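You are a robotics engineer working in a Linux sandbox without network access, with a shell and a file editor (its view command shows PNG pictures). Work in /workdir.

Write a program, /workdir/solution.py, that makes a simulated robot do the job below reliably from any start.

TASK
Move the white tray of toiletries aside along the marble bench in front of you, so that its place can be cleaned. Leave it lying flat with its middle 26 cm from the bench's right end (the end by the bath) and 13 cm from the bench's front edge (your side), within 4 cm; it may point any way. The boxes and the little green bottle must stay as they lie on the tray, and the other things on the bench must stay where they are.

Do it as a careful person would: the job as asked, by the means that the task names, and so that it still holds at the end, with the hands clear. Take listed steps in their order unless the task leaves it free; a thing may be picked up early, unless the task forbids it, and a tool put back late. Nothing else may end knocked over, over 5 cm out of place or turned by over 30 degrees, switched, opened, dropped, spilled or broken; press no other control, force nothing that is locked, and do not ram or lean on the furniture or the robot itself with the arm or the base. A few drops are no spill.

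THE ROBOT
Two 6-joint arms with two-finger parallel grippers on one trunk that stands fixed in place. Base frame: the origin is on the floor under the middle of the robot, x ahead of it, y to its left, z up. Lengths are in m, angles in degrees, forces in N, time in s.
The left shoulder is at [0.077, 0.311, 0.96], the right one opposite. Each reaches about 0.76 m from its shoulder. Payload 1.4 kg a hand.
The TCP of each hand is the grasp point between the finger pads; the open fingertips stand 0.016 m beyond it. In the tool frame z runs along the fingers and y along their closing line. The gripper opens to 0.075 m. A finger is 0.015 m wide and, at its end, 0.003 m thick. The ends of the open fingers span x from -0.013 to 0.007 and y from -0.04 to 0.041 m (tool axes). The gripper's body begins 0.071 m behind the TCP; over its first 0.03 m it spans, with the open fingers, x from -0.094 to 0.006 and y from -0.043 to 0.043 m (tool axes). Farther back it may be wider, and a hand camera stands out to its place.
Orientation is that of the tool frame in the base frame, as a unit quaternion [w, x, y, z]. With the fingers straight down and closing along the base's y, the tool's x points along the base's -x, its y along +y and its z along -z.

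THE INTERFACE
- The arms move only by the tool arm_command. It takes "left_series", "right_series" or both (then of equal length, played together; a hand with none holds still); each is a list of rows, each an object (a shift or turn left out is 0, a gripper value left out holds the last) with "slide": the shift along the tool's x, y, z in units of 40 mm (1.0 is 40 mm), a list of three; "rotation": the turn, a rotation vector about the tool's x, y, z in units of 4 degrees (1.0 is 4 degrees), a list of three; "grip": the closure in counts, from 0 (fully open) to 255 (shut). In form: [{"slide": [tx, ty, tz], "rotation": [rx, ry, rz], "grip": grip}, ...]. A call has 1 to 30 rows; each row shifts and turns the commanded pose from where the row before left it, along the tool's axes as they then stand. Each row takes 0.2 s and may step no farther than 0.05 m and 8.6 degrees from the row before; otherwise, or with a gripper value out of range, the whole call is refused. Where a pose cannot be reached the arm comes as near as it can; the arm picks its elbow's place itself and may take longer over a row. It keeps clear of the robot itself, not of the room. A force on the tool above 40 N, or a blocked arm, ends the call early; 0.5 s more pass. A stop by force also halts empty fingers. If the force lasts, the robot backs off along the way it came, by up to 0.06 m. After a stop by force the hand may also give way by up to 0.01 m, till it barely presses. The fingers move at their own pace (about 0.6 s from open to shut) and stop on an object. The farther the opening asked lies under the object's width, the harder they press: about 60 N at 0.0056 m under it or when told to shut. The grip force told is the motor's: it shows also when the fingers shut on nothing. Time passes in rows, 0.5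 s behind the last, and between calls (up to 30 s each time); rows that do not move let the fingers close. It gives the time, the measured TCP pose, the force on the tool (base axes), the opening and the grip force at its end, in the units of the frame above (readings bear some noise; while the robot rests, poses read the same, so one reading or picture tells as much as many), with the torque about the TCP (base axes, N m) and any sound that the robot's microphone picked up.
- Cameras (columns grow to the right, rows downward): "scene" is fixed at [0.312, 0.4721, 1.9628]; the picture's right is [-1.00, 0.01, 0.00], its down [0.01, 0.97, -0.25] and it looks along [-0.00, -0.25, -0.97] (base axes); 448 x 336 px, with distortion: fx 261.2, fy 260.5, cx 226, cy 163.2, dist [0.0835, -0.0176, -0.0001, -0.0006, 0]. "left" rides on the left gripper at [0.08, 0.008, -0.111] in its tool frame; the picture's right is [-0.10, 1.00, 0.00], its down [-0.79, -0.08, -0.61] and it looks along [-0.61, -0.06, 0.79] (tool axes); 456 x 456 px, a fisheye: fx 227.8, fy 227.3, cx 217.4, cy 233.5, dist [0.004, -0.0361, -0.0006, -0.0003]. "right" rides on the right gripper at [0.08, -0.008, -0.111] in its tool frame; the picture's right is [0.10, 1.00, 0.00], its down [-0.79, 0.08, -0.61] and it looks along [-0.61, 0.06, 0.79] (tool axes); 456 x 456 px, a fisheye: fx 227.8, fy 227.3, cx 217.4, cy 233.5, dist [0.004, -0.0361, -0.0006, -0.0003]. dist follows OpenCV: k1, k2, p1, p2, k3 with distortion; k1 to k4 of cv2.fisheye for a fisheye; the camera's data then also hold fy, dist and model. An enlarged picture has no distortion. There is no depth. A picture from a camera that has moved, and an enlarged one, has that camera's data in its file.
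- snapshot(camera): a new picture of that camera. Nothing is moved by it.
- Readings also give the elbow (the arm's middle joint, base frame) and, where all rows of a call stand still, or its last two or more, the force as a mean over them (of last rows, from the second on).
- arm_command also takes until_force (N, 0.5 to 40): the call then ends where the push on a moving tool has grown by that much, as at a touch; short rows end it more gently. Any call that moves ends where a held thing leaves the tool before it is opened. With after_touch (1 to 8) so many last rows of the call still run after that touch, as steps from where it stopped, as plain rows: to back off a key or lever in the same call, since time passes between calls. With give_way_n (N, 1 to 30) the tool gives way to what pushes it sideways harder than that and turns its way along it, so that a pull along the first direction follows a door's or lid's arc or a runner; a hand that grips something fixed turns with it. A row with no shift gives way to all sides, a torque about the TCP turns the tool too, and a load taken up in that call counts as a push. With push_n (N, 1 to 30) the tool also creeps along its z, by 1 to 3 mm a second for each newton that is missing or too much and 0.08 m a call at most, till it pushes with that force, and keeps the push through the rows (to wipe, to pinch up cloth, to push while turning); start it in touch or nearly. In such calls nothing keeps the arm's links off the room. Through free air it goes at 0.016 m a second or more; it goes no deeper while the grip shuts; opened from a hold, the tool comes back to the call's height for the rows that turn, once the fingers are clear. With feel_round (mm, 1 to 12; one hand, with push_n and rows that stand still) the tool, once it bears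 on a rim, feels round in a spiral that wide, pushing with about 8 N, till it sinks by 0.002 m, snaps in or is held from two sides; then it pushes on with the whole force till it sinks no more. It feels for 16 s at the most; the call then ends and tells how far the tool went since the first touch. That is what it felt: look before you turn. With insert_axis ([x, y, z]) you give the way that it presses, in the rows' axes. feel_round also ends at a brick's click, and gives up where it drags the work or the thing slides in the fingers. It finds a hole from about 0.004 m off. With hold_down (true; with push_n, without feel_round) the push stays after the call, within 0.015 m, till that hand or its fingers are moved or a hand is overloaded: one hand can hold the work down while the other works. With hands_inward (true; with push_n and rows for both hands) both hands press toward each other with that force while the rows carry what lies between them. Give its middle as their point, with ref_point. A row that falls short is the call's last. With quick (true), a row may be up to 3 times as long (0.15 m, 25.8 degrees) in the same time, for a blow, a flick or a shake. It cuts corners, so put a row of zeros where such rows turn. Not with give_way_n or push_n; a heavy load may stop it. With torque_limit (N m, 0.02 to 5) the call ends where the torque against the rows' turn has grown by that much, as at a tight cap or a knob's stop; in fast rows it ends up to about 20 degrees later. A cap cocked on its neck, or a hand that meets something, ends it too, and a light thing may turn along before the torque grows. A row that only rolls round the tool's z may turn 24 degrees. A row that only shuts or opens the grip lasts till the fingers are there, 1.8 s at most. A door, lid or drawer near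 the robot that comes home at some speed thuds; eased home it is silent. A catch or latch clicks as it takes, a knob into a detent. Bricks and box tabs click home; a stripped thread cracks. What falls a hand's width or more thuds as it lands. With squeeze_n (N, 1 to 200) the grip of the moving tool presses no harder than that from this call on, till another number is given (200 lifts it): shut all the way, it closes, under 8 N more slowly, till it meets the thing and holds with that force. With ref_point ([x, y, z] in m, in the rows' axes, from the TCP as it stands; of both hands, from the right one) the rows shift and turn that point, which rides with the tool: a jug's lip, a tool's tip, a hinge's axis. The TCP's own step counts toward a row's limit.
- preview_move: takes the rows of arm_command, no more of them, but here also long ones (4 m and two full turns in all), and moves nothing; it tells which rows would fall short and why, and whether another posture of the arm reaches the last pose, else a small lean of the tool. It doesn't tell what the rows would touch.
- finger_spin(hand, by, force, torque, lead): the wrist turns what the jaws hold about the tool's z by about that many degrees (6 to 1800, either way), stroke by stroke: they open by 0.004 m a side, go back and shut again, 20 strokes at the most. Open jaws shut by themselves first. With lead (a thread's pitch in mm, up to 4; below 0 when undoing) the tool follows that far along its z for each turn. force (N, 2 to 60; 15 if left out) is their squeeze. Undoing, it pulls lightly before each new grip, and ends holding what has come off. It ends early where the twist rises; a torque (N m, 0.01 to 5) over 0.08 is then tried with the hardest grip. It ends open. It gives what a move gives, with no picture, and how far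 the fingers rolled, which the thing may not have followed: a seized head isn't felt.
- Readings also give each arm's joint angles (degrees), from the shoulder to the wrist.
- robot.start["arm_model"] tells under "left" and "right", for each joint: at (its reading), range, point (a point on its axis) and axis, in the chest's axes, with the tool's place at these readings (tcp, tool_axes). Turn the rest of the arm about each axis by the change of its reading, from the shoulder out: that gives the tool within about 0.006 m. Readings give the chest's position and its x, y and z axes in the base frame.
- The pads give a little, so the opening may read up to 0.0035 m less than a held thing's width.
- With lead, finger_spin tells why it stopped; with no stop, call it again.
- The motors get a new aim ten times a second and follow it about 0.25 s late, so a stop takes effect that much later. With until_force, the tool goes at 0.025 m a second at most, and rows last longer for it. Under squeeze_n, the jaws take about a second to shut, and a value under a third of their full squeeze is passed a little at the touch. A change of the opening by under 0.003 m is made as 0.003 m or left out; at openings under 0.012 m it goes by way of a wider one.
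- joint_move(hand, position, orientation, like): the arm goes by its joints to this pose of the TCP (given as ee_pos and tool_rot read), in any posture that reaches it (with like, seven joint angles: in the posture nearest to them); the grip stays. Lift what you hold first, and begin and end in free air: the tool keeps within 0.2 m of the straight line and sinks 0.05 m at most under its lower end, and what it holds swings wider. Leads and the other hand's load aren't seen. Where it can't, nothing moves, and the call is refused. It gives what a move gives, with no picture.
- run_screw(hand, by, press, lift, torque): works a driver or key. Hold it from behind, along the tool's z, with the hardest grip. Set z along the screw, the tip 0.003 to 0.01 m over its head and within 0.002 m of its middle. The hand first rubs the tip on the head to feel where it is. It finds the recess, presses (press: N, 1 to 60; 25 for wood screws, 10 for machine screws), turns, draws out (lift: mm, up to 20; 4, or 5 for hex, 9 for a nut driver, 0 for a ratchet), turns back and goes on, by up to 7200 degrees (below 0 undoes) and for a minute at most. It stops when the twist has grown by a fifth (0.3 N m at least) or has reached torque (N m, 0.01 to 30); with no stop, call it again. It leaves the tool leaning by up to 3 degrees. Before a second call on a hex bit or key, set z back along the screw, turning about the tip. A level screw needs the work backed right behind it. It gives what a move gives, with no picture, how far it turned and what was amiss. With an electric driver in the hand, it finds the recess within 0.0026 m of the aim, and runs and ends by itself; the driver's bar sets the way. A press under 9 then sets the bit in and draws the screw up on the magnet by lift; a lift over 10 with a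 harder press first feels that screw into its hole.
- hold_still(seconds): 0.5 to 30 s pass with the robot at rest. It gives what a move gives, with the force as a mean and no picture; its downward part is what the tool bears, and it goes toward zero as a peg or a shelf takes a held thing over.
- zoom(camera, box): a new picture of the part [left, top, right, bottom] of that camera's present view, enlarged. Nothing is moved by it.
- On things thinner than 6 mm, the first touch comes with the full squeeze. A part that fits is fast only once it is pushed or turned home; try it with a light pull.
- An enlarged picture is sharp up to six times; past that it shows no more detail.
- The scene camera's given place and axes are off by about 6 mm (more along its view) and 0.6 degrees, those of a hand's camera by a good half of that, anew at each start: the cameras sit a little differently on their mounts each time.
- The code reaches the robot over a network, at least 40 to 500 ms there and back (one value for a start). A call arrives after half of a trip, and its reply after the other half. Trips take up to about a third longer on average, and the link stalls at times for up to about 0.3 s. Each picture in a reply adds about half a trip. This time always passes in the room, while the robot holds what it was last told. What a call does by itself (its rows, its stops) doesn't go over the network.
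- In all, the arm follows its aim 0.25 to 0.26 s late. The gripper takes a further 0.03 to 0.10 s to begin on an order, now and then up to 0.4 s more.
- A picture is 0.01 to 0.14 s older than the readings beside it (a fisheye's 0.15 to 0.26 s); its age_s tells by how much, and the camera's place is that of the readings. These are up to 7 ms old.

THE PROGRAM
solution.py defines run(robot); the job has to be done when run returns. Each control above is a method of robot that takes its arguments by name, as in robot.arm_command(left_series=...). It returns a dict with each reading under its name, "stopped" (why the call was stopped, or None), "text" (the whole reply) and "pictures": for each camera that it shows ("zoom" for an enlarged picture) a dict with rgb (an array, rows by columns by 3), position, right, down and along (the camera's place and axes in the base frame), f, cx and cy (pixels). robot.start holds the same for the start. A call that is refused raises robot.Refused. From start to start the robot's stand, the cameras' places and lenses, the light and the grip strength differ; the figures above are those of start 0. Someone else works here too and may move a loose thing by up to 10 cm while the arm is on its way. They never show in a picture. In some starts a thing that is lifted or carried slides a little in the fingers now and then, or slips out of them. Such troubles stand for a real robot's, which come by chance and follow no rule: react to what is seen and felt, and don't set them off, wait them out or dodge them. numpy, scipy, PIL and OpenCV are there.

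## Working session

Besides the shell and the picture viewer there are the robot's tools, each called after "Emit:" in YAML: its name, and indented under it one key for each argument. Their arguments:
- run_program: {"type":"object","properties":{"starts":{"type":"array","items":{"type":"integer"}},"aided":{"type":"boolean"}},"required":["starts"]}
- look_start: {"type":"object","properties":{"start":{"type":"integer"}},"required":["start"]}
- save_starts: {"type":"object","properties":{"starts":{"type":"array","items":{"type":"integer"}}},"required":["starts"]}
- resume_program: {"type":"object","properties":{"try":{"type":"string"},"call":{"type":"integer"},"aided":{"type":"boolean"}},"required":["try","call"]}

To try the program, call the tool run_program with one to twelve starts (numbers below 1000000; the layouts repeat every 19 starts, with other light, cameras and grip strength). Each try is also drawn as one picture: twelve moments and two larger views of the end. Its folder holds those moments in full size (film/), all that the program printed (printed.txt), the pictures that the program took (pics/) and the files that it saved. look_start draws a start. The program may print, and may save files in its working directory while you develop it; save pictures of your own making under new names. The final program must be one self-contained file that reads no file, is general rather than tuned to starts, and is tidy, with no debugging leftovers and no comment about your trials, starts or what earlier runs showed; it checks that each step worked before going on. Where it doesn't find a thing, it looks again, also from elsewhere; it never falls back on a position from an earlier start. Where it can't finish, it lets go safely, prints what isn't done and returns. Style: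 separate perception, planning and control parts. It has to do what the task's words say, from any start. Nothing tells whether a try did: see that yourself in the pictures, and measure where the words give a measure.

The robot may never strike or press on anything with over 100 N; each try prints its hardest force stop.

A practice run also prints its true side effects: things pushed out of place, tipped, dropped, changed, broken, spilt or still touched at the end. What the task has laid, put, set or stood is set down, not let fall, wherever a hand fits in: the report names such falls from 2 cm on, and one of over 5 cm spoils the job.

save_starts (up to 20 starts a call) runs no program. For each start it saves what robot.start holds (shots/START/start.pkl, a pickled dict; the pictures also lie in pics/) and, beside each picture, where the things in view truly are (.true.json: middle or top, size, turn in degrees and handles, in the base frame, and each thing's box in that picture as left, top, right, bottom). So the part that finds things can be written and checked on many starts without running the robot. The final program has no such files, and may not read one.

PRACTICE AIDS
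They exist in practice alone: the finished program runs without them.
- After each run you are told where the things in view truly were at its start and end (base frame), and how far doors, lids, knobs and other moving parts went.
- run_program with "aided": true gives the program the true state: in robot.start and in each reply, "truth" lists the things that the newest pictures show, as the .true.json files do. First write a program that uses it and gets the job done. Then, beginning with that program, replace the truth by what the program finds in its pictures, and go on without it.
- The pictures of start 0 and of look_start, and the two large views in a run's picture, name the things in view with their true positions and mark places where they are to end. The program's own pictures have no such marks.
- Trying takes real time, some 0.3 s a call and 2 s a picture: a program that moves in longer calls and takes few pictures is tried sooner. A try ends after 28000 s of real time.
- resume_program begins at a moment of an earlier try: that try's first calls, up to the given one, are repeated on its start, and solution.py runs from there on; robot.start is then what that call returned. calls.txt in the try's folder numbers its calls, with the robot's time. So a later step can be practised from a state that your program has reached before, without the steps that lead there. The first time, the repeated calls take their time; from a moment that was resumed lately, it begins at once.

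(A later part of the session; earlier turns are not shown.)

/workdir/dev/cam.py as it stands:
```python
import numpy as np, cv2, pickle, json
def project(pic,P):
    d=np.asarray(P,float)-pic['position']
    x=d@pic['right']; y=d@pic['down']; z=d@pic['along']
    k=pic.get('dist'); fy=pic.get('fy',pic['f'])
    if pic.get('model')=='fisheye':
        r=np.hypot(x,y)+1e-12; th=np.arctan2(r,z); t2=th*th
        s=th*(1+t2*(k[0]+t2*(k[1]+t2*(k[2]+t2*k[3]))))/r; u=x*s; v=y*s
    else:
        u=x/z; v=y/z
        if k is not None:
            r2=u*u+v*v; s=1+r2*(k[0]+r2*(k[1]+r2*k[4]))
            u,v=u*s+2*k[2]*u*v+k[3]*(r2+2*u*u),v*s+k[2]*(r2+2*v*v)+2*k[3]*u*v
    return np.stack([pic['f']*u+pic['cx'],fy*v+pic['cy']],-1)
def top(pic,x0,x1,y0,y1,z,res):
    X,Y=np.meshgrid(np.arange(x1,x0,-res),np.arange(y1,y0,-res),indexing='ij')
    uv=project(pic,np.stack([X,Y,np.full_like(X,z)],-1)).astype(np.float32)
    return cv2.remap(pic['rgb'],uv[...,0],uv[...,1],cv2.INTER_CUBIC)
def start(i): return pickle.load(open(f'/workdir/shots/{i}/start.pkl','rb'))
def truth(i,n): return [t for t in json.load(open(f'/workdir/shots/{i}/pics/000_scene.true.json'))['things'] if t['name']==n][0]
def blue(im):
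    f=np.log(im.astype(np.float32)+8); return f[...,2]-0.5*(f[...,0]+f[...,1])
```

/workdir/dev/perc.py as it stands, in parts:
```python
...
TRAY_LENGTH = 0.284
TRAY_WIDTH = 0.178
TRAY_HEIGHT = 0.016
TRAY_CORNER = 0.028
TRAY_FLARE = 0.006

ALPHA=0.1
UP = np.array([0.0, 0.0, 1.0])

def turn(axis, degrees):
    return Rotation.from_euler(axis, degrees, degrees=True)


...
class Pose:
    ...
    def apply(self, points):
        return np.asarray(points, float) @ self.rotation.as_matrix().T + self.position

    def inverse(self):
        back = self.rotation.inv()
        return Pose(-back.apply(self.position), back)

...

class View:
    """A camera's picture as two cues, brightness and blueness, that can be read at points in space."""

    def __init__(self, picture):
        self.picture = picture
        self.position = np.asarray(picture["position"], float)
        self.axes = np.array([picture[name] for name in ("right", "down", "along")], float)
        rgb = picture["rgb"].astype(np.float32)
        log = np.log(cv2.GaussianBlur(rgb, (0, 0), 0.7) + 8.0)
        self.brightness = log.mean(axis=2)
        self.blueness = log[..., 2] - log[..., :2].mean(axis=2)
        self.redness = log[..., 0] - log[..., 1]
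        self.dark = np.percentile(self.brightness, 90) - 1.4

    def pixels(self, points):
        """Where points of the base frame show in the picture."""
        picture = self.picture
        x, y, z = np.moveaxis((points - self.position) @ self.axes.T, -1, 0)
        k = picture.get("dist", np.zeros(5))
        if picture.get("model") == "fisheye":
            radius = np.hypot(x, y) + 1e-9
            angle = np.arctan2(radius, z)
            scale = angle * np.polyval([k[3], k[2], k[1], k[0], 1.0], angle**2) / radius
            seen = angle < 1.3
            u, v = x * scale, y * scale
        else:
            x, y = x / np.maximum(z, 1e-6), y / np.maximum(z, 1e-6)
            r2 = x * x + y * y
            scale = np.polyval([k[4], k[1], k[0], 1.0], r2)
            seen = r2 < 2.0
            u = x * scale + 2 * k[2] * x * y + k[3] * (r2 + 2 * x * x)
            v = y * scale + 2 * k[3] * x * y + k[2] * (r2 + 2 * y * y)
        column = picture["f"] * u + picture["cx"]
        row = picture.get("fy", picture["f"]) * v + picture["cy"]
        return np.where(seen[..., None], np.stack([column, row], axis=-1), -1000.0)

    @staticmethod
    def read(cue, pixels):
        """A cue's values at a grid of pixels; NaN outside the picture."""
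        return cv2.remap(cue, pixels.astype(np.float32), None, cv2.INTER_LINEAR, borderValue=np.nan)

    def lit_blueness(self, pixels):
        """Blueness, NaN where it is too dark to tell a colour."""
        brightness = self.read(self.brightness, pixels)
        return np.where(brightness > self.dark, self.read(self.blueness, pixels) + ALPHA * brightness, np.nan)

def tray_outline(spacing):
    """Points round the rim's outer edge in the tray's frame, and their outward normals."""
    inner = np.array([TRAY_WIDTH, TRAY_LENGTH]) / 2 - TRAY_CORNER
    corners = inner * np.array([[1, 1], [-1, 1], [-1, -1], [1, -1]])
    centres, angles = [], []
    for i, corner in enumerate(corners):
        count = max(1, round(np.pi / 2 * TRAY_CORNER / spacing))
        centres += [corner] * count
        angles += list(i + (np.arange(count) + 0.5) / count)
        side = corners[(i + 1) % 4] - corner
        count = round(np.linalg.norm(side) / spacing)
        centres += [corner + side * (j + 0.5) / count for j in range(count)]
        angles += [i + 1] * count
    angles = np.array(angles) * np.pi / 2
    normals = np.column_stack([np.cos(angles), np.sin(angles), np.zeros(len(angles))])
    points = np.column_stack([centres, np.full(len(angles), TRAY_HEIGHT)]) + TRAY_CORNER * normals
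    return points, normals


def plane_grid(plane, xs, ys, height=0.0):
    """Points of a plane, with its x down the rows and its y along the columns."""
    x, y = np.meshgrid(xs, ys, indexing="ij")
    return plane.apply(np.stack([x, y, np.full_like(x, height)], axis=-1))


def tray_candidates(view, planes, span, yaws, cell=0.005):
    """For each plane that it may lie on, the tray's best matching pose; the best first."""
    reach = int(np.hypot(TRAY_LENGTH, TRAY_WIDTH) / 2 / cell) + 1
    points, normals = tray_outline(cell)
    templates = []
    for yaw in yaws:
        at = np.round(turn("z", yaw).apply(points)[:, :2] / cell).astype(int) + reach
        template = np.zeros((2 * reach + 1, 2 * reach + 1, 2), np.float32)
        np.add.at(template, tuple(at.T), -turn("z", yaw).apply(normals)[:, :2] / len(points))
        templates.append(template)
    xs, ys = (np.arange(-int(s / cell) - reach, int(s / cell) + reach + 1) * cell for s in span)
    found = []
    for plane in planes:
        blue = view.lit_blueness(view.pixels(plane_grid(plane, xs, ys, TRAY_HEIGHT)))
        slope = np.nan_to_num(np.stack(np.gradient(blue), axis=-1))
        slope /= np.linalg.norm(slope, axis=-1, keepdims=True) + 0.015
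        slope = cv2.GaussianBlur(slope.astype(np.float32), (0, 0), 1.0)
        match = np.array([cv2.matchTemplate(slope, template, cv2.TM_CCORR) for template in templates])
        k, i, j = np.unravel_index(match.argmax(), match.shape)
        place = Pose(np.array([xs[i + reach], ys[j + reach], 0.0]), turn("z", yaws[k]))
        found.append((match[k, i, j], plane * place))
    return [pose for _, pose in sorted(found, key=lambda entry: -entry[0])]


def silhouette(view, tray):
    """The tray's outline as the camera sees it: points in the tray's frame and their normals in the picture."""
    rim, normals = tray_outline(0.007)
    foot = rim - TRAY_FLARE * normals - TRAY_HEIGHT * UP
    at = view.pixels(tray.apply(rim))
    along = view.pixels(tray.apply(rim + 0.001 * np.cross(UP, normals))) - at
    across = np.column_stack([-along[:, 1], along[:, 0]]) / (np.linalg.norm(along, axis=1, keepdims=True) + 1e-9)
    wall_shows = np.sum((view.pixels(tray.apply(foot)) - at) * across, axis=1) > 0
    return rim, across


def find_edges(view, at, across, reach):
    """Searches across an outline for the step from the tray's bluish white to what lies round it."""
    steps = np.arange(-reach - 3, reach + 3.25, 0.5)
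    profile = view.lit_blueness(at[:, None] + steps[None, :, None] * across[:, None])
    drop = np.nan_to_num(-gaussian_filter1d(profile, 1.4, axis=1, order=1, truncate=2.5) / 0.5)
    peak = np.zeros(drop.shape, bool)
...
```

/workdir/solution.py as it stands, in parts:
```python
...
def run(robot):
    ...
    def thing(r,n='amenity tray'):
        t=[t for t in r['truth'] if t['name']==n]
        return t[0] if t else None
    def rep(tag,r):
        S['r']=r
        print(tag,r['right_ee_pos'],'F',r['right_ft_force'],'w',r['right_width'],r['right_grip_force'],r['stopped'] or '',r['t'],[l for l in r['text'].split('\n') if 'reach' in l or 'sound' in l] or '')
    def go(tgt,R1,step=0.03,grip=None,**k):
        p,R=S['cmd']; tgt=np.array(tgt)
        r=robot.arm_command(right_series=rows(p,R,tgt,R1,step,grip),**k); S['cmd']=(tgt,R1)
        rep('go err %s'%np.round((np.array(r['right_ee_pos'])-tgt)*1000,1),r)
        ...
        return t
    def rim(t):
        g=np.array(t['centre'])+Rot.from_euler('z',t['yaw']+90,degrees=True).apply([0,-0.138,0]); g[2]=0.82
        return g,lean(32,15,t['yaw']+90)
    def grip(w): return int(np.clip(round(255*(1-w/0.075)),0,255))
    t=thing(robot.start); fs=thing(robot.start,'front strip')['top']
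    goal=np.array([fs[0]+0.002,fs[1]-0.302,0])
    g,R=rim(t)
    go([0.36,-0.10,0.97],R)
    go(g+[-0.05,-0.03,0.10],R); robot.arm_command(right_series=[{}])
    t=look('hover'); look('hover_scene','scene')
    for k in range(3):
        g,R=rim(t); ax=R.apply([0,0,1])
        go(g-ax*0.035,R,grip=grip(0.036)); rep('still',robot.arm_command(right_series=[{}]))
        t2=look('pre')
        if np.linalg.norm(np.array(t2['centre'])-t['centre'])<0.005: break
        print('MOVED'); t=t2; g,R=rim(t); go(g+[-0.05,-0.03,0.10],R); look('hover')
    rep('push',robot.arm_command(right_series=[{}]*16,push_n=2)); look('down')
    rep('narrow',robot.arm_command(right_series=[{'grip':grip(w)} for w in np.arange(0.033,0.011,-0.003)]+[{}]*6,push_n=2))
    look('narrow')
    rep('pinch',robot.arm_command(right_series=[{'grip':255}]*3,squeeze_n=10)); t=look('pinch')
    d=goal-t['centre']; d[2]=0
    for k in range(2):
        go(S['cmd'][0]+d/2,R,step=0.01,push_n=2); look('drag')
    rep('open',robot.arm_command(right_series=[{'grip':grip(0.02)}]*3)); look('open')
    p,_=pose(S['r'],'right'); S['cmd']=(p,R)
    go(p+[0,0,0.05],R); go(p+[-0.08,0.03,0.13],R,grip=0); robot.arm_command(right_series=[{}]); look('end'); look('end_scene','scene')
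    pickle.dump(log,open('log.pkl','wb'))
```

```bash
cd /workdir; python3 - <<'E'
s=open('dev/perc.py').read()
i=s.index('class View:')
head=s[:i].replace("ALPHA=0.1\n","").replace("TRAY_FLARE = 0.006\n","TRAY_RIM = 0.004\n")
j=s.index('    def pixels(self'); k=s.index('    @staticmethod')
pix=s[j:k]
a=s.index('def tray_outline'); b=s.index('def tray_candidates')
outl=s[a:b]
new=head+'''class View:
    """A camera's picture as two cues, brightness and blueness, that can be read at points in space."""

    def __init__(self, picture):
        self.picture = picture
        self.position = np.asarray(picture["position"], float)
        self.axes = np.array([picture[name] for name in ("right", "down", "along")], float)
        log = np.log(cv2.GaussianBlur(picture["rgb"].astype(np.float32), (0, 0), 0.7) + 8.0)
        self.brightness = log.mean(axis=2)
        self.blueness = log[..., 2] - log[..., :2].mean(axis=2)
        white = self.brightness > np.percentile(self.brightness, 85)
        pale = self.brightness > np.median(self.brightness[white]) - 1.2
        pale &= np.abs(self.blueness - np.median(self.blueness[white])) < 0.3
        self.pale_blueness = np.where(pale, self.blueness, np.float32("nan"))

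'''+pix+'''    def read(self, cue, points):
        """A cue's values at a grid of points; NaN outside the picture."""
        return sample(cue, self.pixels(points))


def sample(cue, pixels):
    return cv2.remap(cue, pixels.astype(np.float32), None, cv2.INTER_LINEAR, borderValue=np.nan)


'''+outl+'''def tray_candidates(view, planes, span, yaws, cell=0.005):
    """Rough poses where the tray's outline matches, on any of the given planes; the best first."""
    reach = int(np.hypot(TRAY_LENGTH, TRAY_WIDTH) / 2 / cell) + 1
    points, normals = tray_outline(cell)
    points = points - TRAY_RIM / 2 * normals
    templates = []
    for yaw in yaws:
        at = np.round(turn("z", yaw).apply(points)[:, :2] / cell).astype(int) + reach
        template = np.zeros((2 * reach + 1, 2 * reach + 1, 2), np.float32)
        np.add.at(template, tuple(at.T), -turn("z", yaw).apply(normals)[:, :2] / len(points))
        templates.append(template)
    xs, ys = (np.arange(-int(s / cell) - reach, int(s / cell) + reach + 1) * cell for s in span)
    found = []
    for plane in planes:
        blueness = view.read(view.pale_blueness, plane_grid(plane, xs, ys, TRAY_HEIGHT))
        slope = np.nan_to_num(np.stack(np.gradient(blueness), axis=-1))
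        slope /= np.linalg.norm(slope, axis=-1, keepdims=True) + 0.015
        slope = cv2.GaussianBlur(slope.astype(np.float32), (0, 0), 1.0)
        match = np.array([cv2.matchTemplate(slope, template, cv2.TM_CCORR) for template in templates])
        k, i, j = np.unravel_index(match.argmax(), match.shape)
        place = Pose(np.array([xs[i + reach], ys[j + reach], 0.0]), turn("z", yaws[k]))
        found.append((match[k, i, j], plane * place))
    return [pose for _, pose in sorted(found, key=lambda entry: -entry[0])]


def find_drops(cue, at, across, reach, least):
    """Searches across an outline for a drop of the cue. Gives its offset in pixels and whether there is one."""
    steps = np.arange(-reach - 3, reach + 3.25, 0.5)
    profile = sample(cue, at[:, None] + steps[None, :, None] * across[:, None])
    drop = np.nan_to_num(-gaussian_filter1d(profile, 1.4, axis=1, order=1, truncate=2.5) / 0.5)
    peak = np.zeros(drop.shape, bool)
    peak[:, 1:-1] = (drop[:, 1:-1] >= drop[:, :-2]) & (drop[:, 1:-1] > np.maximum(drop[:, 2:], least))
    merit = np.where(peak, np.minimum(drop, 5 * least), 0.0) * np.exp(-0.5 * (steps / reach) ** 2)
    best = np.clip(merit.argmax(axis=1), 1, len(steps) - 2)
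    before, top, after = (drop[np.arange(len(at)), best + i] for i in (-1, 0, 1))
    offset = steps[best] + 0.25 * np.clip((after - before) / np.maximum(2 * top - before - after, 1e-9), -1, 1)
    return offset, peak.any(axis=1)


def rim_edges(view, tray, reach, sharp):
    """Matches points of the rim to edges in the picture.

    The tray is bluer than the bench. Where its shaded outer wall faces the camera, the rim's top also
    ends in a drop of brightness, which is sharper but is only safe to use once the fit is close.
    """
    rim, normals = tray_outline(0.007)
    sight = tray.inverse().apply(view.position) - rim
    facing = sharp & (np.sum(sight * normals, axis=1) > 0.15 * np.linalg.norm(sight, axis=1))
    points = rim - np.where(facing, 0.0, TRAY_RIM / 2)[:, None] * normals
    at = view.pixels(tray.apply(points))
    along = view.pixels(tray.apply(points + 0.001 * np.cross(UP, normals))) - at
    across = np.column_stack([-along[:, 1], along[:, 0]]) / (np.linalg.norm(along, axis=1, keepdims=True) + 1e-9)
    by_colour = find_drops(view.pale_blueness, at, across, reach, 0.006)
    by_shade = find_drops(view.brightness, at, across, reach, 0.03)
    offset, found = (np.where(facing, shade, colour) for shade, colour in zip(by_shade, by_colour))
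    return points, across, offset, found


def fit_tray(view, rough, level):
    """Draws a rough pose onto the rim in the picture. Gives the pose and the share of the rim that fits."""
    free = [0, 1, 2, 5] if level else [0, 1, 2, 3, 4, 5]

    def moved(values):
        change = np.zeros(6)
        change[free] = values
        return Pose(rough.position + 0.01 * change[:3], Rotation.from_rotvec(0.05 * change[3:]) * rough.rotation)

    values = np.zeros(len(free))
    passes = [(3, False), (2, False), (2, False)] if level else [(6, False), (4, False), (5, True), (3, True), (2, True)]
    for reach, sharp in passes:
        points, across, offset, found = rim_edges(view, moved(values), reach, sharp)
        edges = view.pixels(moved(values).apply(points)) + offset[:, None] * across

        def misfit(trial):
            distance = np.sum((view.pixels(moved(trial).apply(points)) - edges) * across, axis=1)
            return np.concatenate([distance[found], 0.3 * trial])

        values = least_squares(misfit, values, loss="cauchy", f_scale=reach / 4).x
    _, _, offset, found = rim_edges(view, moved(values), 2, not level)
    return moved(values), float(np.mean(found & (np.abs(offset) < 1.0)))


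def search(view, planes, span, yaws, level, tries=4):
    fits = [fit_tray(view, rough, level) for rough in tray_candidates(view, planes, span, yaws)[:tries]]
    return max(fits, key=lambda fit: fit[1])


def search_scene(view):
    planes = [Pose(np.array([0.5, 0.0, z]), Rotation.identity()) for z in np.arange(0.65, 0.96, 0.05)]
    return search(view, planes, (0.3, 0.55), np.arange(-90, 90, 5), True)


def search_hand(view, guess):
    about = Pose(view.position, Rotation.identity())
    leans = [Pose(np.zeros(3), turn("xy", [a, b])) for a in (-6, -3, 0, 3, 6) for b in (-6, -3, 0, 3, 6)]
    planes = [about * lean * about.inverse() * guess for lean in leans]
    return search(view, planes, (0.14, 0.14), np.arange(-40, 41, 5), False, 6)


def bench_colour(view, tray):
    """The brightness and blueness of the bench's top round the tray."""
    rim, normals = tray_outline(0.01)
    ring = tray.apply(rim - TRAY_HEIGHT * UP + np.array([0.015, 0.025, 0.035])[:, None, None] * normals)
    brightness, blueness = view.read(view.brightness, ring), view.read(view.blueness, ring)
    lit = brightness >= np.nanpercentile(brightness, 40)
    return np.median(brightness[lit]), np.median(blueness[lit])


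def edge_evidence(view, frame, across, along, colour, darkest):
    """For each line x = const of a frame, the share of it that has bench on its +x side and no bench on the other."""
    grid = plane_grid(frame, across, along)
    brightness, blueness = view.read(view.brightness, grid), view.read(view.blueness, grid)
    inner, outer = np.roll(brightness, -2, axis=0), np.roll(brightness, 2, axis=0)
    inner_blue, outer_blue = np.roll(blueness, -2, axis=0), np.roll(blueness, 2, axis=0)
    step = np.maximum((inner - outer) / 0.2, 0.0) + np.abs(inner_blue - outer_blue) / 0.06
    bench = np.exp(-(((inner_blue - colour[1]) / 0.07) ** 2) - ((inner - colour[0]) / 0.6) ** 4)
    shown = np.roll(brightness, 4, axis=0) > colour[0] - darkest
    evidence = np.nan_to_num(bench * shown * step**2 / (step**2 + 1.0))
    evidence[:4] = evidence[-4:] = 0.0
    return evidence.mean(axis=1)


def peak_place(places, evidence):
    """The middle of the highest peak."""
    best = int(evidence.argmax())
    near = slice(max(best - 4, 0), best + 5)
    return float(np.average(places[near], weights=np.maximum(evidence[near] - 0.7 * evidence[best], 0.0) + 1e-9))


def find_bench(view, tray):
    """The bench's front right corner, with x to the back and y along the front edge; None if it doesn't show."""
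    colour = bench_colour(view, tray)
    level = Pose(tray.position, tray.rotation * turn("z", -tray.yaw))
    across = np.arange(-0.35, 0.0, 0.003)
    frames = [level * Pose(np.zeros(3), turn("z", yaw)) for yaw in np.arange(-20, 20.1, 0.5)]
    fronts = [edge_evidence(view, frame, across, np.arange(-0.45, 0.45, 0.01), colour, np.inf) for frame in frames]
    best = int(np.argmax([evidence.max() for evidence in fronts]))
    front = frames[best] * Pose(np.array([peak_place(across, fronts[best]), 0.0, 0.0]), Rotation.identity())
    across = np.arange(-1.0, -TRAY_LENGTH / 2 - 0.01, 0.003)
    facing_end = front * Pose(np.zeros(3), turn("z", 90))
    end = edge_evidence(view, facing_end, across, -np.arange(0.01, 0.28, 0.005), colour, 0.8)
    e2=end.copy(); e2[max(0,end.argmax()-8):end.argmax()+9]=0
    return front * Pose(np.array([0.0, peak_place(across, end), 0.0]), Rotation.identity()), fronts[best].max(), end.max(), e2.max()
'''
open('dev/perc.py','w').write(new)
E
cat > dev/e1.py <<'E'
import sys,time,pickle; sys.path.insert(0,'dev')
from cam import start,truth; from perc import *
np.set_printoptions(precision=1,suppress=True,linewidth=200)
for i in range(19):
    s=start(i); c=np.array(truth(i,'amenity tray')['centre'])-[0,0,0.008]; t=time.process_time()
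    v=View(s['pictures']['scene']); p,sc=search_scene(v)
    b,*e=find_bench(v,p)
    print(i,(p.position-c)*1000,'%.1f %.2f'%(p.yaw,sc),'bench',(b.inverse().apply(p.position)[:2]-[0.12,0.54])*1000,'%.1f'%(b.yaw-p.yaw),np.round(np.array(e)*100),'t=%.1f'%(time.process_time()-t))
for st in range(4):
    L=pickle.load(open(f'runs/006_start{st}/log.pkl','rb')); out=[]
    c=np.array(truth(st,'amenity tray')['centre'])-[0,0,0.008]
    for tag,z,r in L[:3:2]:
        v=View(z['pictures']['right']); q,sc=search_hand(v,Pose(c,Rotation.identity()))
        out+=['|',(q.apply([0,-0.14,0])-c+[0,0.14,0])*1000,np.degrees(q.rotation.as_rotvec()),'%.2f'%sc]
        if tag=='hover':
            b,*e=find_bench(v,q); out+=['bench',(b.inverse().apply(q.position)[:2]-[0.12,0.54])*1000,np.round(np.array(e)*100)]
    print('   ',*out)
E
python3 dev/e1.py
```

```text
0 [  3.9  -6.2 -14.3] 0.7 0.98 bench [-2.3  4.3] -0.7 [74. 33. 22.] t=1.9
1 [ -6.6  -2.8 -24.6] -0.4 1.00 bench [-2.7  7.3] 0.4 [64. 20. 10.] t=1.9
2 [16.3 -0.4 -0.3] 0.1 0.95 bench [-1.7  6.1] -0.1 [72. 20. 15.] t=2.0
3 [10.  13.5  2.3] 0.3 1.00 bench [0.8 9.4] 0.2 [71. 63.  6.] t=2.0
4 [  7.9 -10.3 -18.2] 0.2 1.00 bench [-3.6  6.5] -0.2 [63. 43. 36.] t=1.9
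5 [  1.2  -0.  -11.4] 0.4 1.00 bench [-2. 13.] -0.4 [80. 77.  6.] t=1.9
6 [-13.3  -3.9 -18.6] 0.1 0.98 bench [-3.6  5.4] -0.1 [83. 72. 24.] t=1.9
7 [ -7.    6.2 -13.8] 0.1 1.00 bench [-3.5  9.3] 0.4 [82. 77.  8.] t=2.1
8 [ -8.7  -2.  -15.8] -0.3 0.94 bench [-1.9  6.4] -0.2 [92. 69. 34.] t=1.5
9 [ -0.7   2.9 -11.6] 0.5 0.95 bench [-3.6  1. ] -0.5 [79. 15.  9.] t=2.0
10 [ 2.3 -7.1 -7.4] -0.5 0.98 bench [-2.3  7. ] -0.5 [89. 71. 16.] t=2.0
11 [-39.3 453.4 -43.5] 1.2 0.53 bench [ -41.  -212.1] -0.7 [62. 37. 17.] t=2.2
12 [ -3.5  10.  -18.9] 0.5 1.00 bench [-2.7 10.4] -0.0 [95. 56.  7.] t=1.9
13 [ -2.4  -7.6 -10.4] -0.5 0.94 bench [-2.5  5.8] -0.5 [73. 47. 12.] t=1.9
14 [ -3.8   2.  -19.6] 0.3 0.97 bench [-3.6  9. ] -0.3 [92. 91. 13.] t=1.8
15 [  6.9  -0.6 -21.6] 0.0 0.99 bench [-2.   8.4] -0.0 [78. 51.  8.] t=2.2
16 [ -4.2 -12.9  -8.3] -0.7 0.98 bench [-2.   9.5] 0.2 [67. 42. 14.] t=2.1
17 [ 18.4  -2.9 -24.6] -0.1 0.98 bench [-1.9 13.5] -0.9 [68. 77.  5.] t=1.9
18 [-10.7 -20.5 -20.7] 0.1 1.00 bench [-3.6 12.5] -0.1 [88. 71. 42.] t=1.9
    | [-0.1  3.5 -9.1] [-0.5  1.   0.8] 0.88 bench [-3.3 -2.2] [50. 10.  7.] | [ 14.4   5.7 -18.2] [-2.9 -4.9 -1.7] 0.57
    | [ 3.2 11.5  2.6] [ 2.  -0.6  1.4] 0.90 bench [-2.5 -1. ] [44. 14. 11.] | [1.7 9.6 0.7] [ 2.5 -1.6  0.8] 0.61
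    | [ 6.6  8.7 10. ] [ 1.1 -2.8 -0.1] 0.86 bench [  -2.7 -313.4] [49. 11. 10.] | [1.7 8.4 9.7] [ 1.2 -3.4 -0.6] 0.65
    | [-14.5  -7.4 -11.2] [ 2.1  4.6 -3.1] 0.91 bench [  -3.7 -311.6] [45.  8.  4.] | [ -9.7 -12.6 -10.8] [ 2.6  3.9 -3.6] 0.73
```

```bash
cd /workdir; cat > dev/v.py <<'E'
import sys; sys.path.insert(0,'dev')
from cam import *; from perc import *
rows=[]
for st in range(4):
    L=pickle.load(open(f'runs/006_start{st}/log.pkl','rb'))
    d={tag:z for tag,z,r in L}
    rows.append(np.vstack([d['hover_scene']['pictures']['scene']['rgb'],d['end_scene']['pictures']['scene']['rgb'],d['hover']['pictures']['right']['rgb'][:330,4:452]]))
cv2.imwrite('dev/t.png',np.hstack(rows)[...,::-1])
E
python3 dev/v.py
```

```text
(no output)
```

View /workdir/dev/t.png

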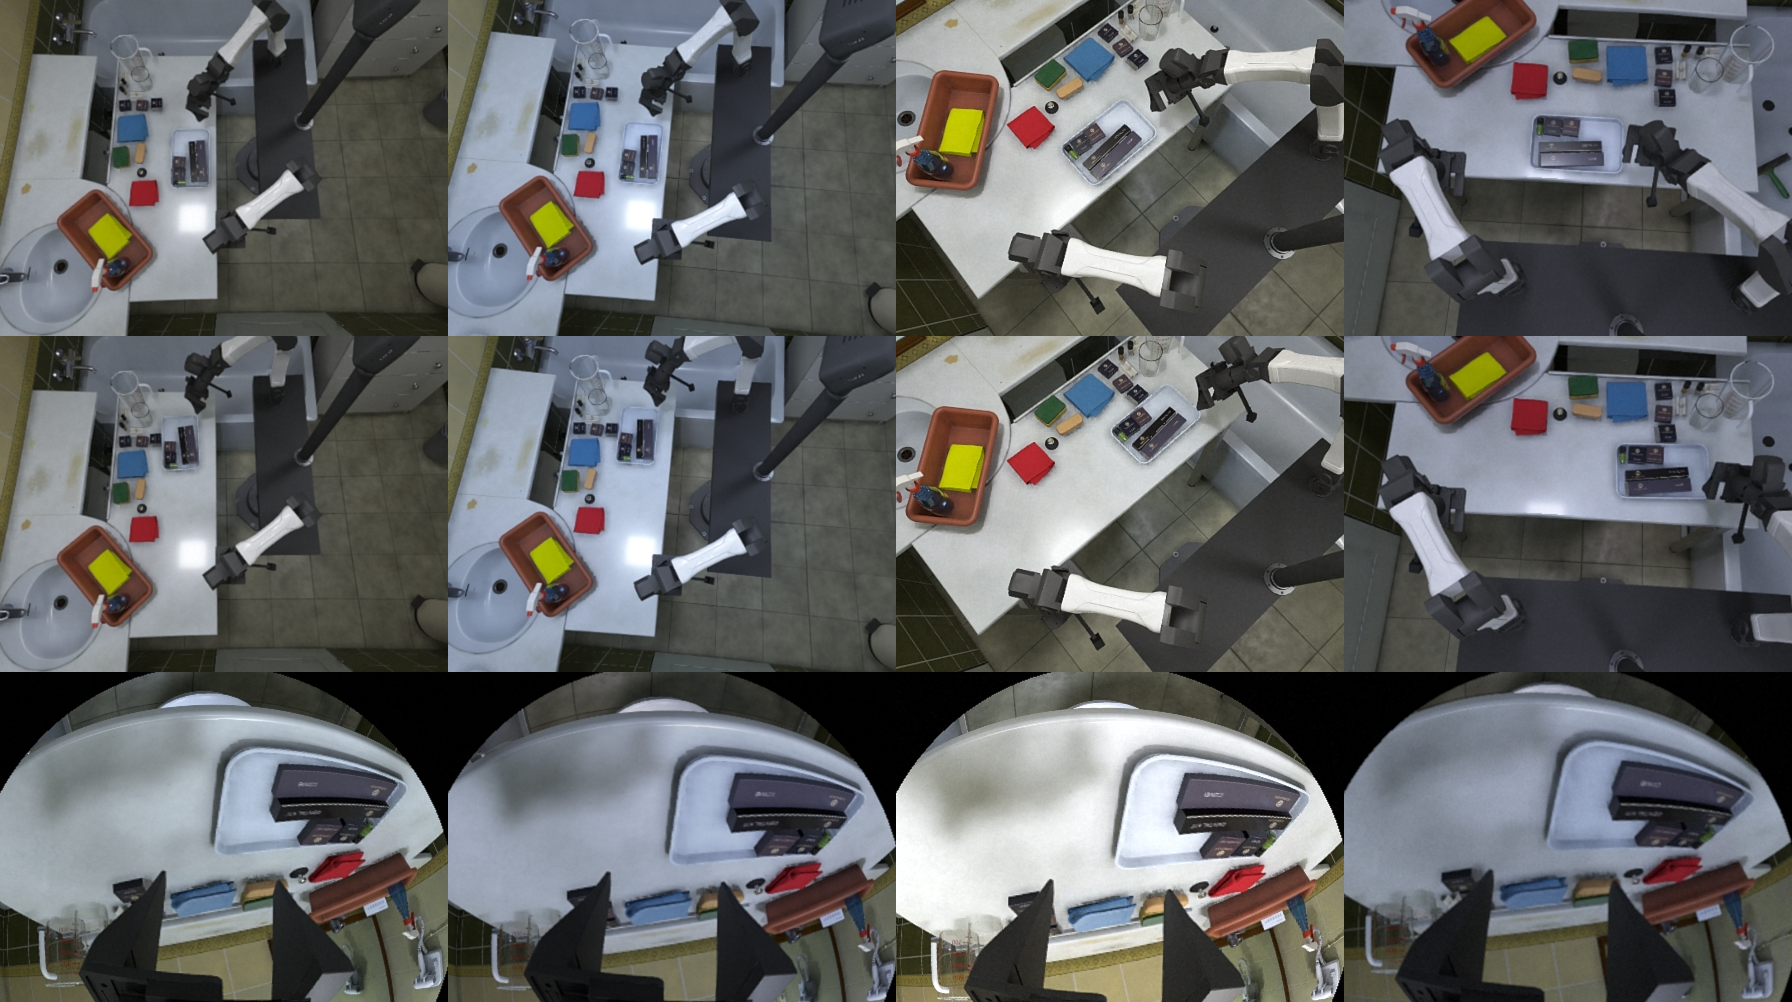

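```bash
cd /workdir; python3 - <<'E'
import pickle
L=pickle.load(open('runs/003_start5/log.pkl','rb'))
print({k:v for k,v in L[1].items() if k not in('text','truth','pictures') and not k.startswith(('left','chest'))})
s=open('solution.py').read()
i=s.index("    go([0.36,-0.10,0.97],R)")
s=s[:i]+'''    go([0.36,-0.10,0.97],R)
    go(g+[0,0,0.04],R,grip=grip(0.032))
    out=[]
    go(g+[0,0,0.02],R,step=0.005)
    for k in range(1,11):
        tgt=g+[0,0,0.02-0.005*k]; p,_=S['cmd']
        r=robot.arm_command(right_series=rows(p,R,tgt,R,0.005)); S['cmd']=(tgt,R)
        out.append('%.0f:%.1f(%.0f,%.0f|%.0f)'%((tgt[2]-.8)*1000,(r['right_ee_pos'][2]-.8)*1000,*((np.array(r['right_ee_pos'])-tgt)[:2]*1000),r['right_ft_force'][2]))
    print(*out)
    t2=thing(robot.snapshot(camera='scene')); print(t['centre'],t2['centre'],t2['yaw'])
    go(g+[0,0,0.06],R,step=0.01)
'''
s=s.replace("        print(tag,r['right_ee_pos']","        0 and print(tag,r['right_ee_pos']")
open('solution.py','w').write(s)
E
```

```text
{'stopped': None, 't': 1.8, 'right_ee_pos': [0.3969, -0.0684, 0.9685], 'right_tool_rot': [0.004, 0.0, 1.0, 0.004], 'right_ft_force': [4.2, 2.8, 2.7], 'right_torque': [-0.05, 0.07, -0.02], 'right_width': 0.075, 'right_grip_force': 0.1, 'right_joint angles': [31.2, 42.0, 0.0, 49.7, 87.6, 89.8, 31.2], 'right_elbow': [0.228, -0.198, 1.1561], 'right hand out of reach, approached as far as the arm can': 'row 4 (row 4: joint 4 at its end (1 is at the shoulder); short by 0.007 m and 0.0 degrees)', "right joints allow a turn about the tool's z of": [80.0, -10.0]}
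```

Emit:
run_program:
  starts: [4,6,10]
  aided: true

```text
start 4: the program ran to its end; ended at 17 s after 15 calls; force stops 0; side effects: none; picture: runs/007_start4/film.png
truly, at the start (base frame, m): amenity tray middle [0.47, 0.1, 0.808], turned -90.0 degrees; front strip top [0.478, 0.122, 0.8], turned -90.0 degrees; comb box flap middle [0.412, 0.21, 0.806], turned to 62.0 degrees (shut 0.0, open 88.0); dental kit box flap middle [0.45, 0.214, 0.813], turned to 0.0 degrees (shut 0.0, open 88.0); comb box middle [0.42, 0.111, 0.808], turned -86.0 degrees; dental kit box middle [0.458, 0.119, 0.813], turned -86.0 degrees; shampoo miniature middle [0.515, 0.217, 0.813], turned -90.0 degrees; empty soap box middle [0.637, -0.175, 0.808], turned -87.0 degrees; empty soap box flap middle [0.635, -0.142, 0.804], turned to 62.0 degrees (shut 0.0, open 88.0); lid middle [0.537, 0.216, 0.813], turned -90.0 degrees; shower cap box middle [0.521, 0.12, 0.811], turned -95.0 degrees; soap box middle [0.52, 0.176, 0.811], turned -95.0 degrees; tumbler middle [0.695, -0.28, 0.846], turned -90.0 degrees; shower cap box middle [0.705, -0.165, 0.808], turned -94.0 degrees; toilet roll on the holder middle [0.473, -0.32, 0.604], turned -90.0 degrees; shower cap box flap middle [0.707, -0.138, 0.808], turned to 0.0 degrees (shut 0.0, open 88.0)
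truly, at the end (base frame, m): amenity tray middle [0.47, 0.1, 0.808], turned -90.0 degrees; front strip top [0.478, 0.122, 0.8], turned -90.0 degrees; dental kit box middle [0.458, 0.119, 0.813], turned -86.0 degrees; comb box middle [0.42, 0.111, 0.808], turned -86.0 degrees; shower cap box middle [0.521, 0.12, 0.811], turned -95.0 degrees; empty soap box flap middle [0.635, -0.142, 0.804], turned to 62.0 degrees (shut 0.0, open 88.0); empty soap box middle [0.637, -0.175, 0.808], turned -87.0 degrees; soap box middle [0.52, 0.176, 0.811], turned -95.0 degrees; dental kit box flap middle [0.45, 0.214, 0.813], turned to 0.0 degrees (shut 0.0, open 88.0); nail brush middle [0.695, 0.08, 0.817], turned -96.0 degrees; shower cap box flap middle [0.707, -0.138, 0.808], turned to 0.0 degrees (shut 0.0, open 88.0); comb box flap middle [0.412, 0.21, 0.806], turned to 62.0 degrees (shut 0.0, open 88.0); shampoo miniature middle [0.515, 0.217, 0.813], turned -90.0 degrees; lid middle [0.537, 0.216, 0.813], turned -90.0 degrees; shower cap box middle [0.705, -0.165, 0.808], turned -94.0 degrees; glass cloth middle [0.745, -0.047, 0.811], its own corners [[0.684, 0.014, 0.803], [0.68, 0.003, 0.808], [0.666, -0.006, 0.811], [0.687, 0.015, 0.818]], 28% lying open
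truly, parts that move: comb box flap turns from 0 (shut) to 88 (open) degrees: 62 at the start, 62 to 62 on the way, 62 at the end; dental kit box flap turns from 0 (shut) to 88 (open) degrees: 0 at the start, 0 to 0 on the way, 0 at the end; empty soap box flap turns from 0 (shut) to 88 (open) degrees: 62 at the start, 62 to 62 on the way, 62 at the end; shower cap box flap turns from 0 (shut) to 88 (open) degrees: 0 at the start, 0 to 0 on the way, 0 at the end
35:42.1(2,2|2) 30:37.5(2,2|2) 25:32.2(2,2|3) 20:26.7(2,2|1) 15:25.6(2,2|4) 10:25.3(2,2|7) 5:24.7(2,2|10) -0:24.4(2,2|14) -5:24.3(1,2|14) -10:23.9(1,2|17)
[0.47, 0.1, 0.808] [0.47, 0.1, 0.808] -90.0

start 6: the program ran to its end; ended at 23 s after 15 calls; force stops 0; side effects: none; picture: runs/007_start6/film.png
truly, at the start (base frame, m): amenity tray middle [0.47, 0.15, 0.808], turned -90.0 degrees; front strip top [0.478, 0.173, 0.8], turned -90.0 degrees; comb box flap middle [0.412, 0.26, 0.806], turned to 62.0 degrees (shut 0.0, open 88.0); comb box middle [0.419, 0.161, 0.808], turned -86.0 degrees; dental kit box middle [0.457, 0.169, 0.813], turned -86.0 degrees; shampoo miniature middle [0.515, 0.267, 0.813], turned -90.0 degrees; empty soap box middle [0.637, -0.125, 0.808], turned -87.0 degrees; empty soap box flap middle [0.635, -0.092, 0.804], turned to 62.0 degrees (shut 0.0, open 88.0); lid middle [0.537, 0.266, 0.813], turned -90.0 degrees; shower cap box middle [0.52, 0.17, 0.811], turned -95.0 degrees; soap box middle [0.519, 0.226, 0.811], turned -95.0 degrees; tumbler middle [0.695, -0.23, 0.846], turned -90.0 degrees; shower cap box middle [0.705, -0.115, 0.808], turned -94.0 degrees; shower cap box flap middle [0.707, -0.088, 0.808], turned to 0.0 degrees (shut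 0.0, open 88.0); toilet roll on the holder middle [0.473, -0.27, 0.604], turned -90.0 degrees
truly, at the end (base frame, m): amenity tray middle [0.47, 0.15, 0.808], turned -90.0 degrees; front strip top [0.478, 0.173, 0.8], turned -90.0 degrees; dental kit box middle [0.457, 0.169, 0.813], turned -86.0 degrees; comb box middle [0.419, 0.161, 0.808], turned -86.0 degrees; shower cap box middle [0.52, 0.17, 0.811], turned -95.0 degrees; empty soap box flap middle [0.635, -0.092, 0.804], turned to 62.0 degrees (shut 0.0, open 88.0); empty soap box middle [0.637, -0.125, 0.808], turned -87.0 degrees; soap box middle [0.519, 0.226, 0.811], turned -95.0 degrees; shower cap box flap middle [0.707, -0.088, 0.808], turned to 0.0 degrees (shut 0.0, open 88.0); nail brush middle [0.695, 0.13, 0.817], turned -96.0 degrees; comb box flap middle [0.412, 0.26, 0.806], turned to 62.0 degrees (shut 0.0, open 88.0); shower cap box middle [0.705, -0.115, 0.808], turned -94.0 degrees; shampoo miniature middle [0.515, 0.267, 0.813], turned -90.0 degrees; lid middle [0.537, 0.266, 0.813], turned -90.0 degrees; glass cloth middle [0.745, 0.003, 0.811], its own corners [[0.684, 0.064, 0.803], [0.68, 0.054, 0.808], [0.666, 0.045, 0.811], [0.687, 0.065, 0.818]], 28% lying open; basin plug middle [0.69, 0.215, 0.813], turned -90.0 degrees
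truly, parts that move: comb box flap turns from 0 (shut) to 88 (open) degrees: 62 at the start, 62 to 62 on the way, 62 at the end; empty soap box flap turns from 0 (shut) to 88 (open) degrees: 62 at the start, 62 to 62 on the way, 62 at the end; shower cap box flap turns from 0 (shut) to 88 (open) degrees: 0 at the start, 0 to 0 on the way, 0 at the end
35:42.4(2,1|2) 30:39.2(2,2|2) 25:34.0(2,2|4) 20:28.1(2,2|2) 15:27.7(1,2|5) 10:27.3(1,2|7) 5:27.0(1,2|9) -0:26.5(2,2|11) -5:26.2(2,2|14) -10:25.9(2,2|16)
[0.47, 0.15, 0.808] [0.47, 0.15, 0.808] -90.0

start 10: the program ran to its end; ended at 18 s after 15 calls; force stops 0; side effects: none; picture: runs/007_start10/film.png
truly, at the start (base frame, m): amenity tray middle [0.52, 0.15, 0.808], turned -90.0 degrees; front strip top [0.528, 0.172, 0.8], turned -90.0 degrees; comb box flap middle [0.462, 0.26, 0.806], turned to 62.0 degrees (shut 0.0, open 88.0); comb box middle [0.47, 0.161, 0.808], turned -86.0 degrees; shampoo miniature middle [0.565, 0.266, 0.813], turned -90.0 degrees; dental kit box middle [0.508, 0.169, 0.813], turned -86.0 degrees; lid middle [0.587, 0.266, 0.813], turned -90.0 degrees; empty soap box middle [0.687, -0.125, 0.808], turned -87.0 degrees; empty soap box flap middle [0.685, -0.092, 0.804], turned to 62.0 degrees (shut 0.0, open 88.0); soap box middle [0.57, 0.226, 0.811], turned -95.0 degrees; shower cap box middle [0.571, 0.17, 0.811], turned -95.0 degrees
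truly, at the end (base frame, m): amenity tray middle [0.52, 0.15, 0.808], turned -90.0 degrees; front strip top [0.528, 0.172, 0.8], turned -90.0 degrees; dental kit box middle [0.508, 0.169, 0.813], turned -86.0 degrees; comb box middle [0.47, 0.161, 0.808], turned -86.0 degrees; shower cap box middle [0.571, 0.17, 0.811], turned -95.0 degrees; empty soap box flap middle [0.685, -0.092, 0.804], turned to 62.0 degrees (shut 0.0, open 88.0); empty soap box middle [0.687, -0.125, 0.808], turned -87.0 degrees; soap box middle [0.57, 0.226, 0.811], turned -95.0 degrees; nail brush middle [0.745, 0.13, 0.817], turned -96.0 degrees; shower cap box flap middle [0.757, -0.088, 0.808], turned to 0.0 degrees (shut 0.0, open 88.0); comb box flap middle [0.462, 0.26, 0.806], turned to 62.0 degrees (shut 0.0, open 88.0); shampoo miniature middle [0.565, 0.266, 0.813], turned -90.0 degrees; lid middle [0.587, 0.266, 0.813], turned -90.0 degrees; shower cap box middle [0.755, -0.115, 0.808], turned -94.0 degrees; glass cloth middle [0.795, 0.003, 0.811], its own corners [[0.734, 0.064, 0.803], [0.73, 0.053, 0.808], [0.716, 0.044, 0.811], [0.737, 0.065, 0.818]], 28% lying open; basin plug middle [0.74, 0.215, 0.813], turned -90.0 degrees
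truly, parts that move: comb box flap turns from 0 (shut) to 88 (open) degrees: 62 at the start, 62 to 62 on the way, 62 at the end; empty soap box flap turns from 0 (shut) to 88 (open) degrees: 62 at the start, 62 to 62 on the way, 62 at the end; shower cap box flap turns from 0 (shut) to 88 (open) degrees: 0 at the start, 0 to 0 on the way, 0 at the end
35:44.0(1,1|2) 30:39.1(2,2|2) 25:32.3(1,2|2) 20:28.2(2,2|2) 15:24.7(2,2|2) 10:24.1(2,2|5) 5:23.7(1,3|6) -0:23.3(1,2|9) -5:23.2(1,2|9) -10:22.8(1,3|12)
[0.52, 0.15, 0.808] [0.52, 0.15, 0.808] -90.0
```

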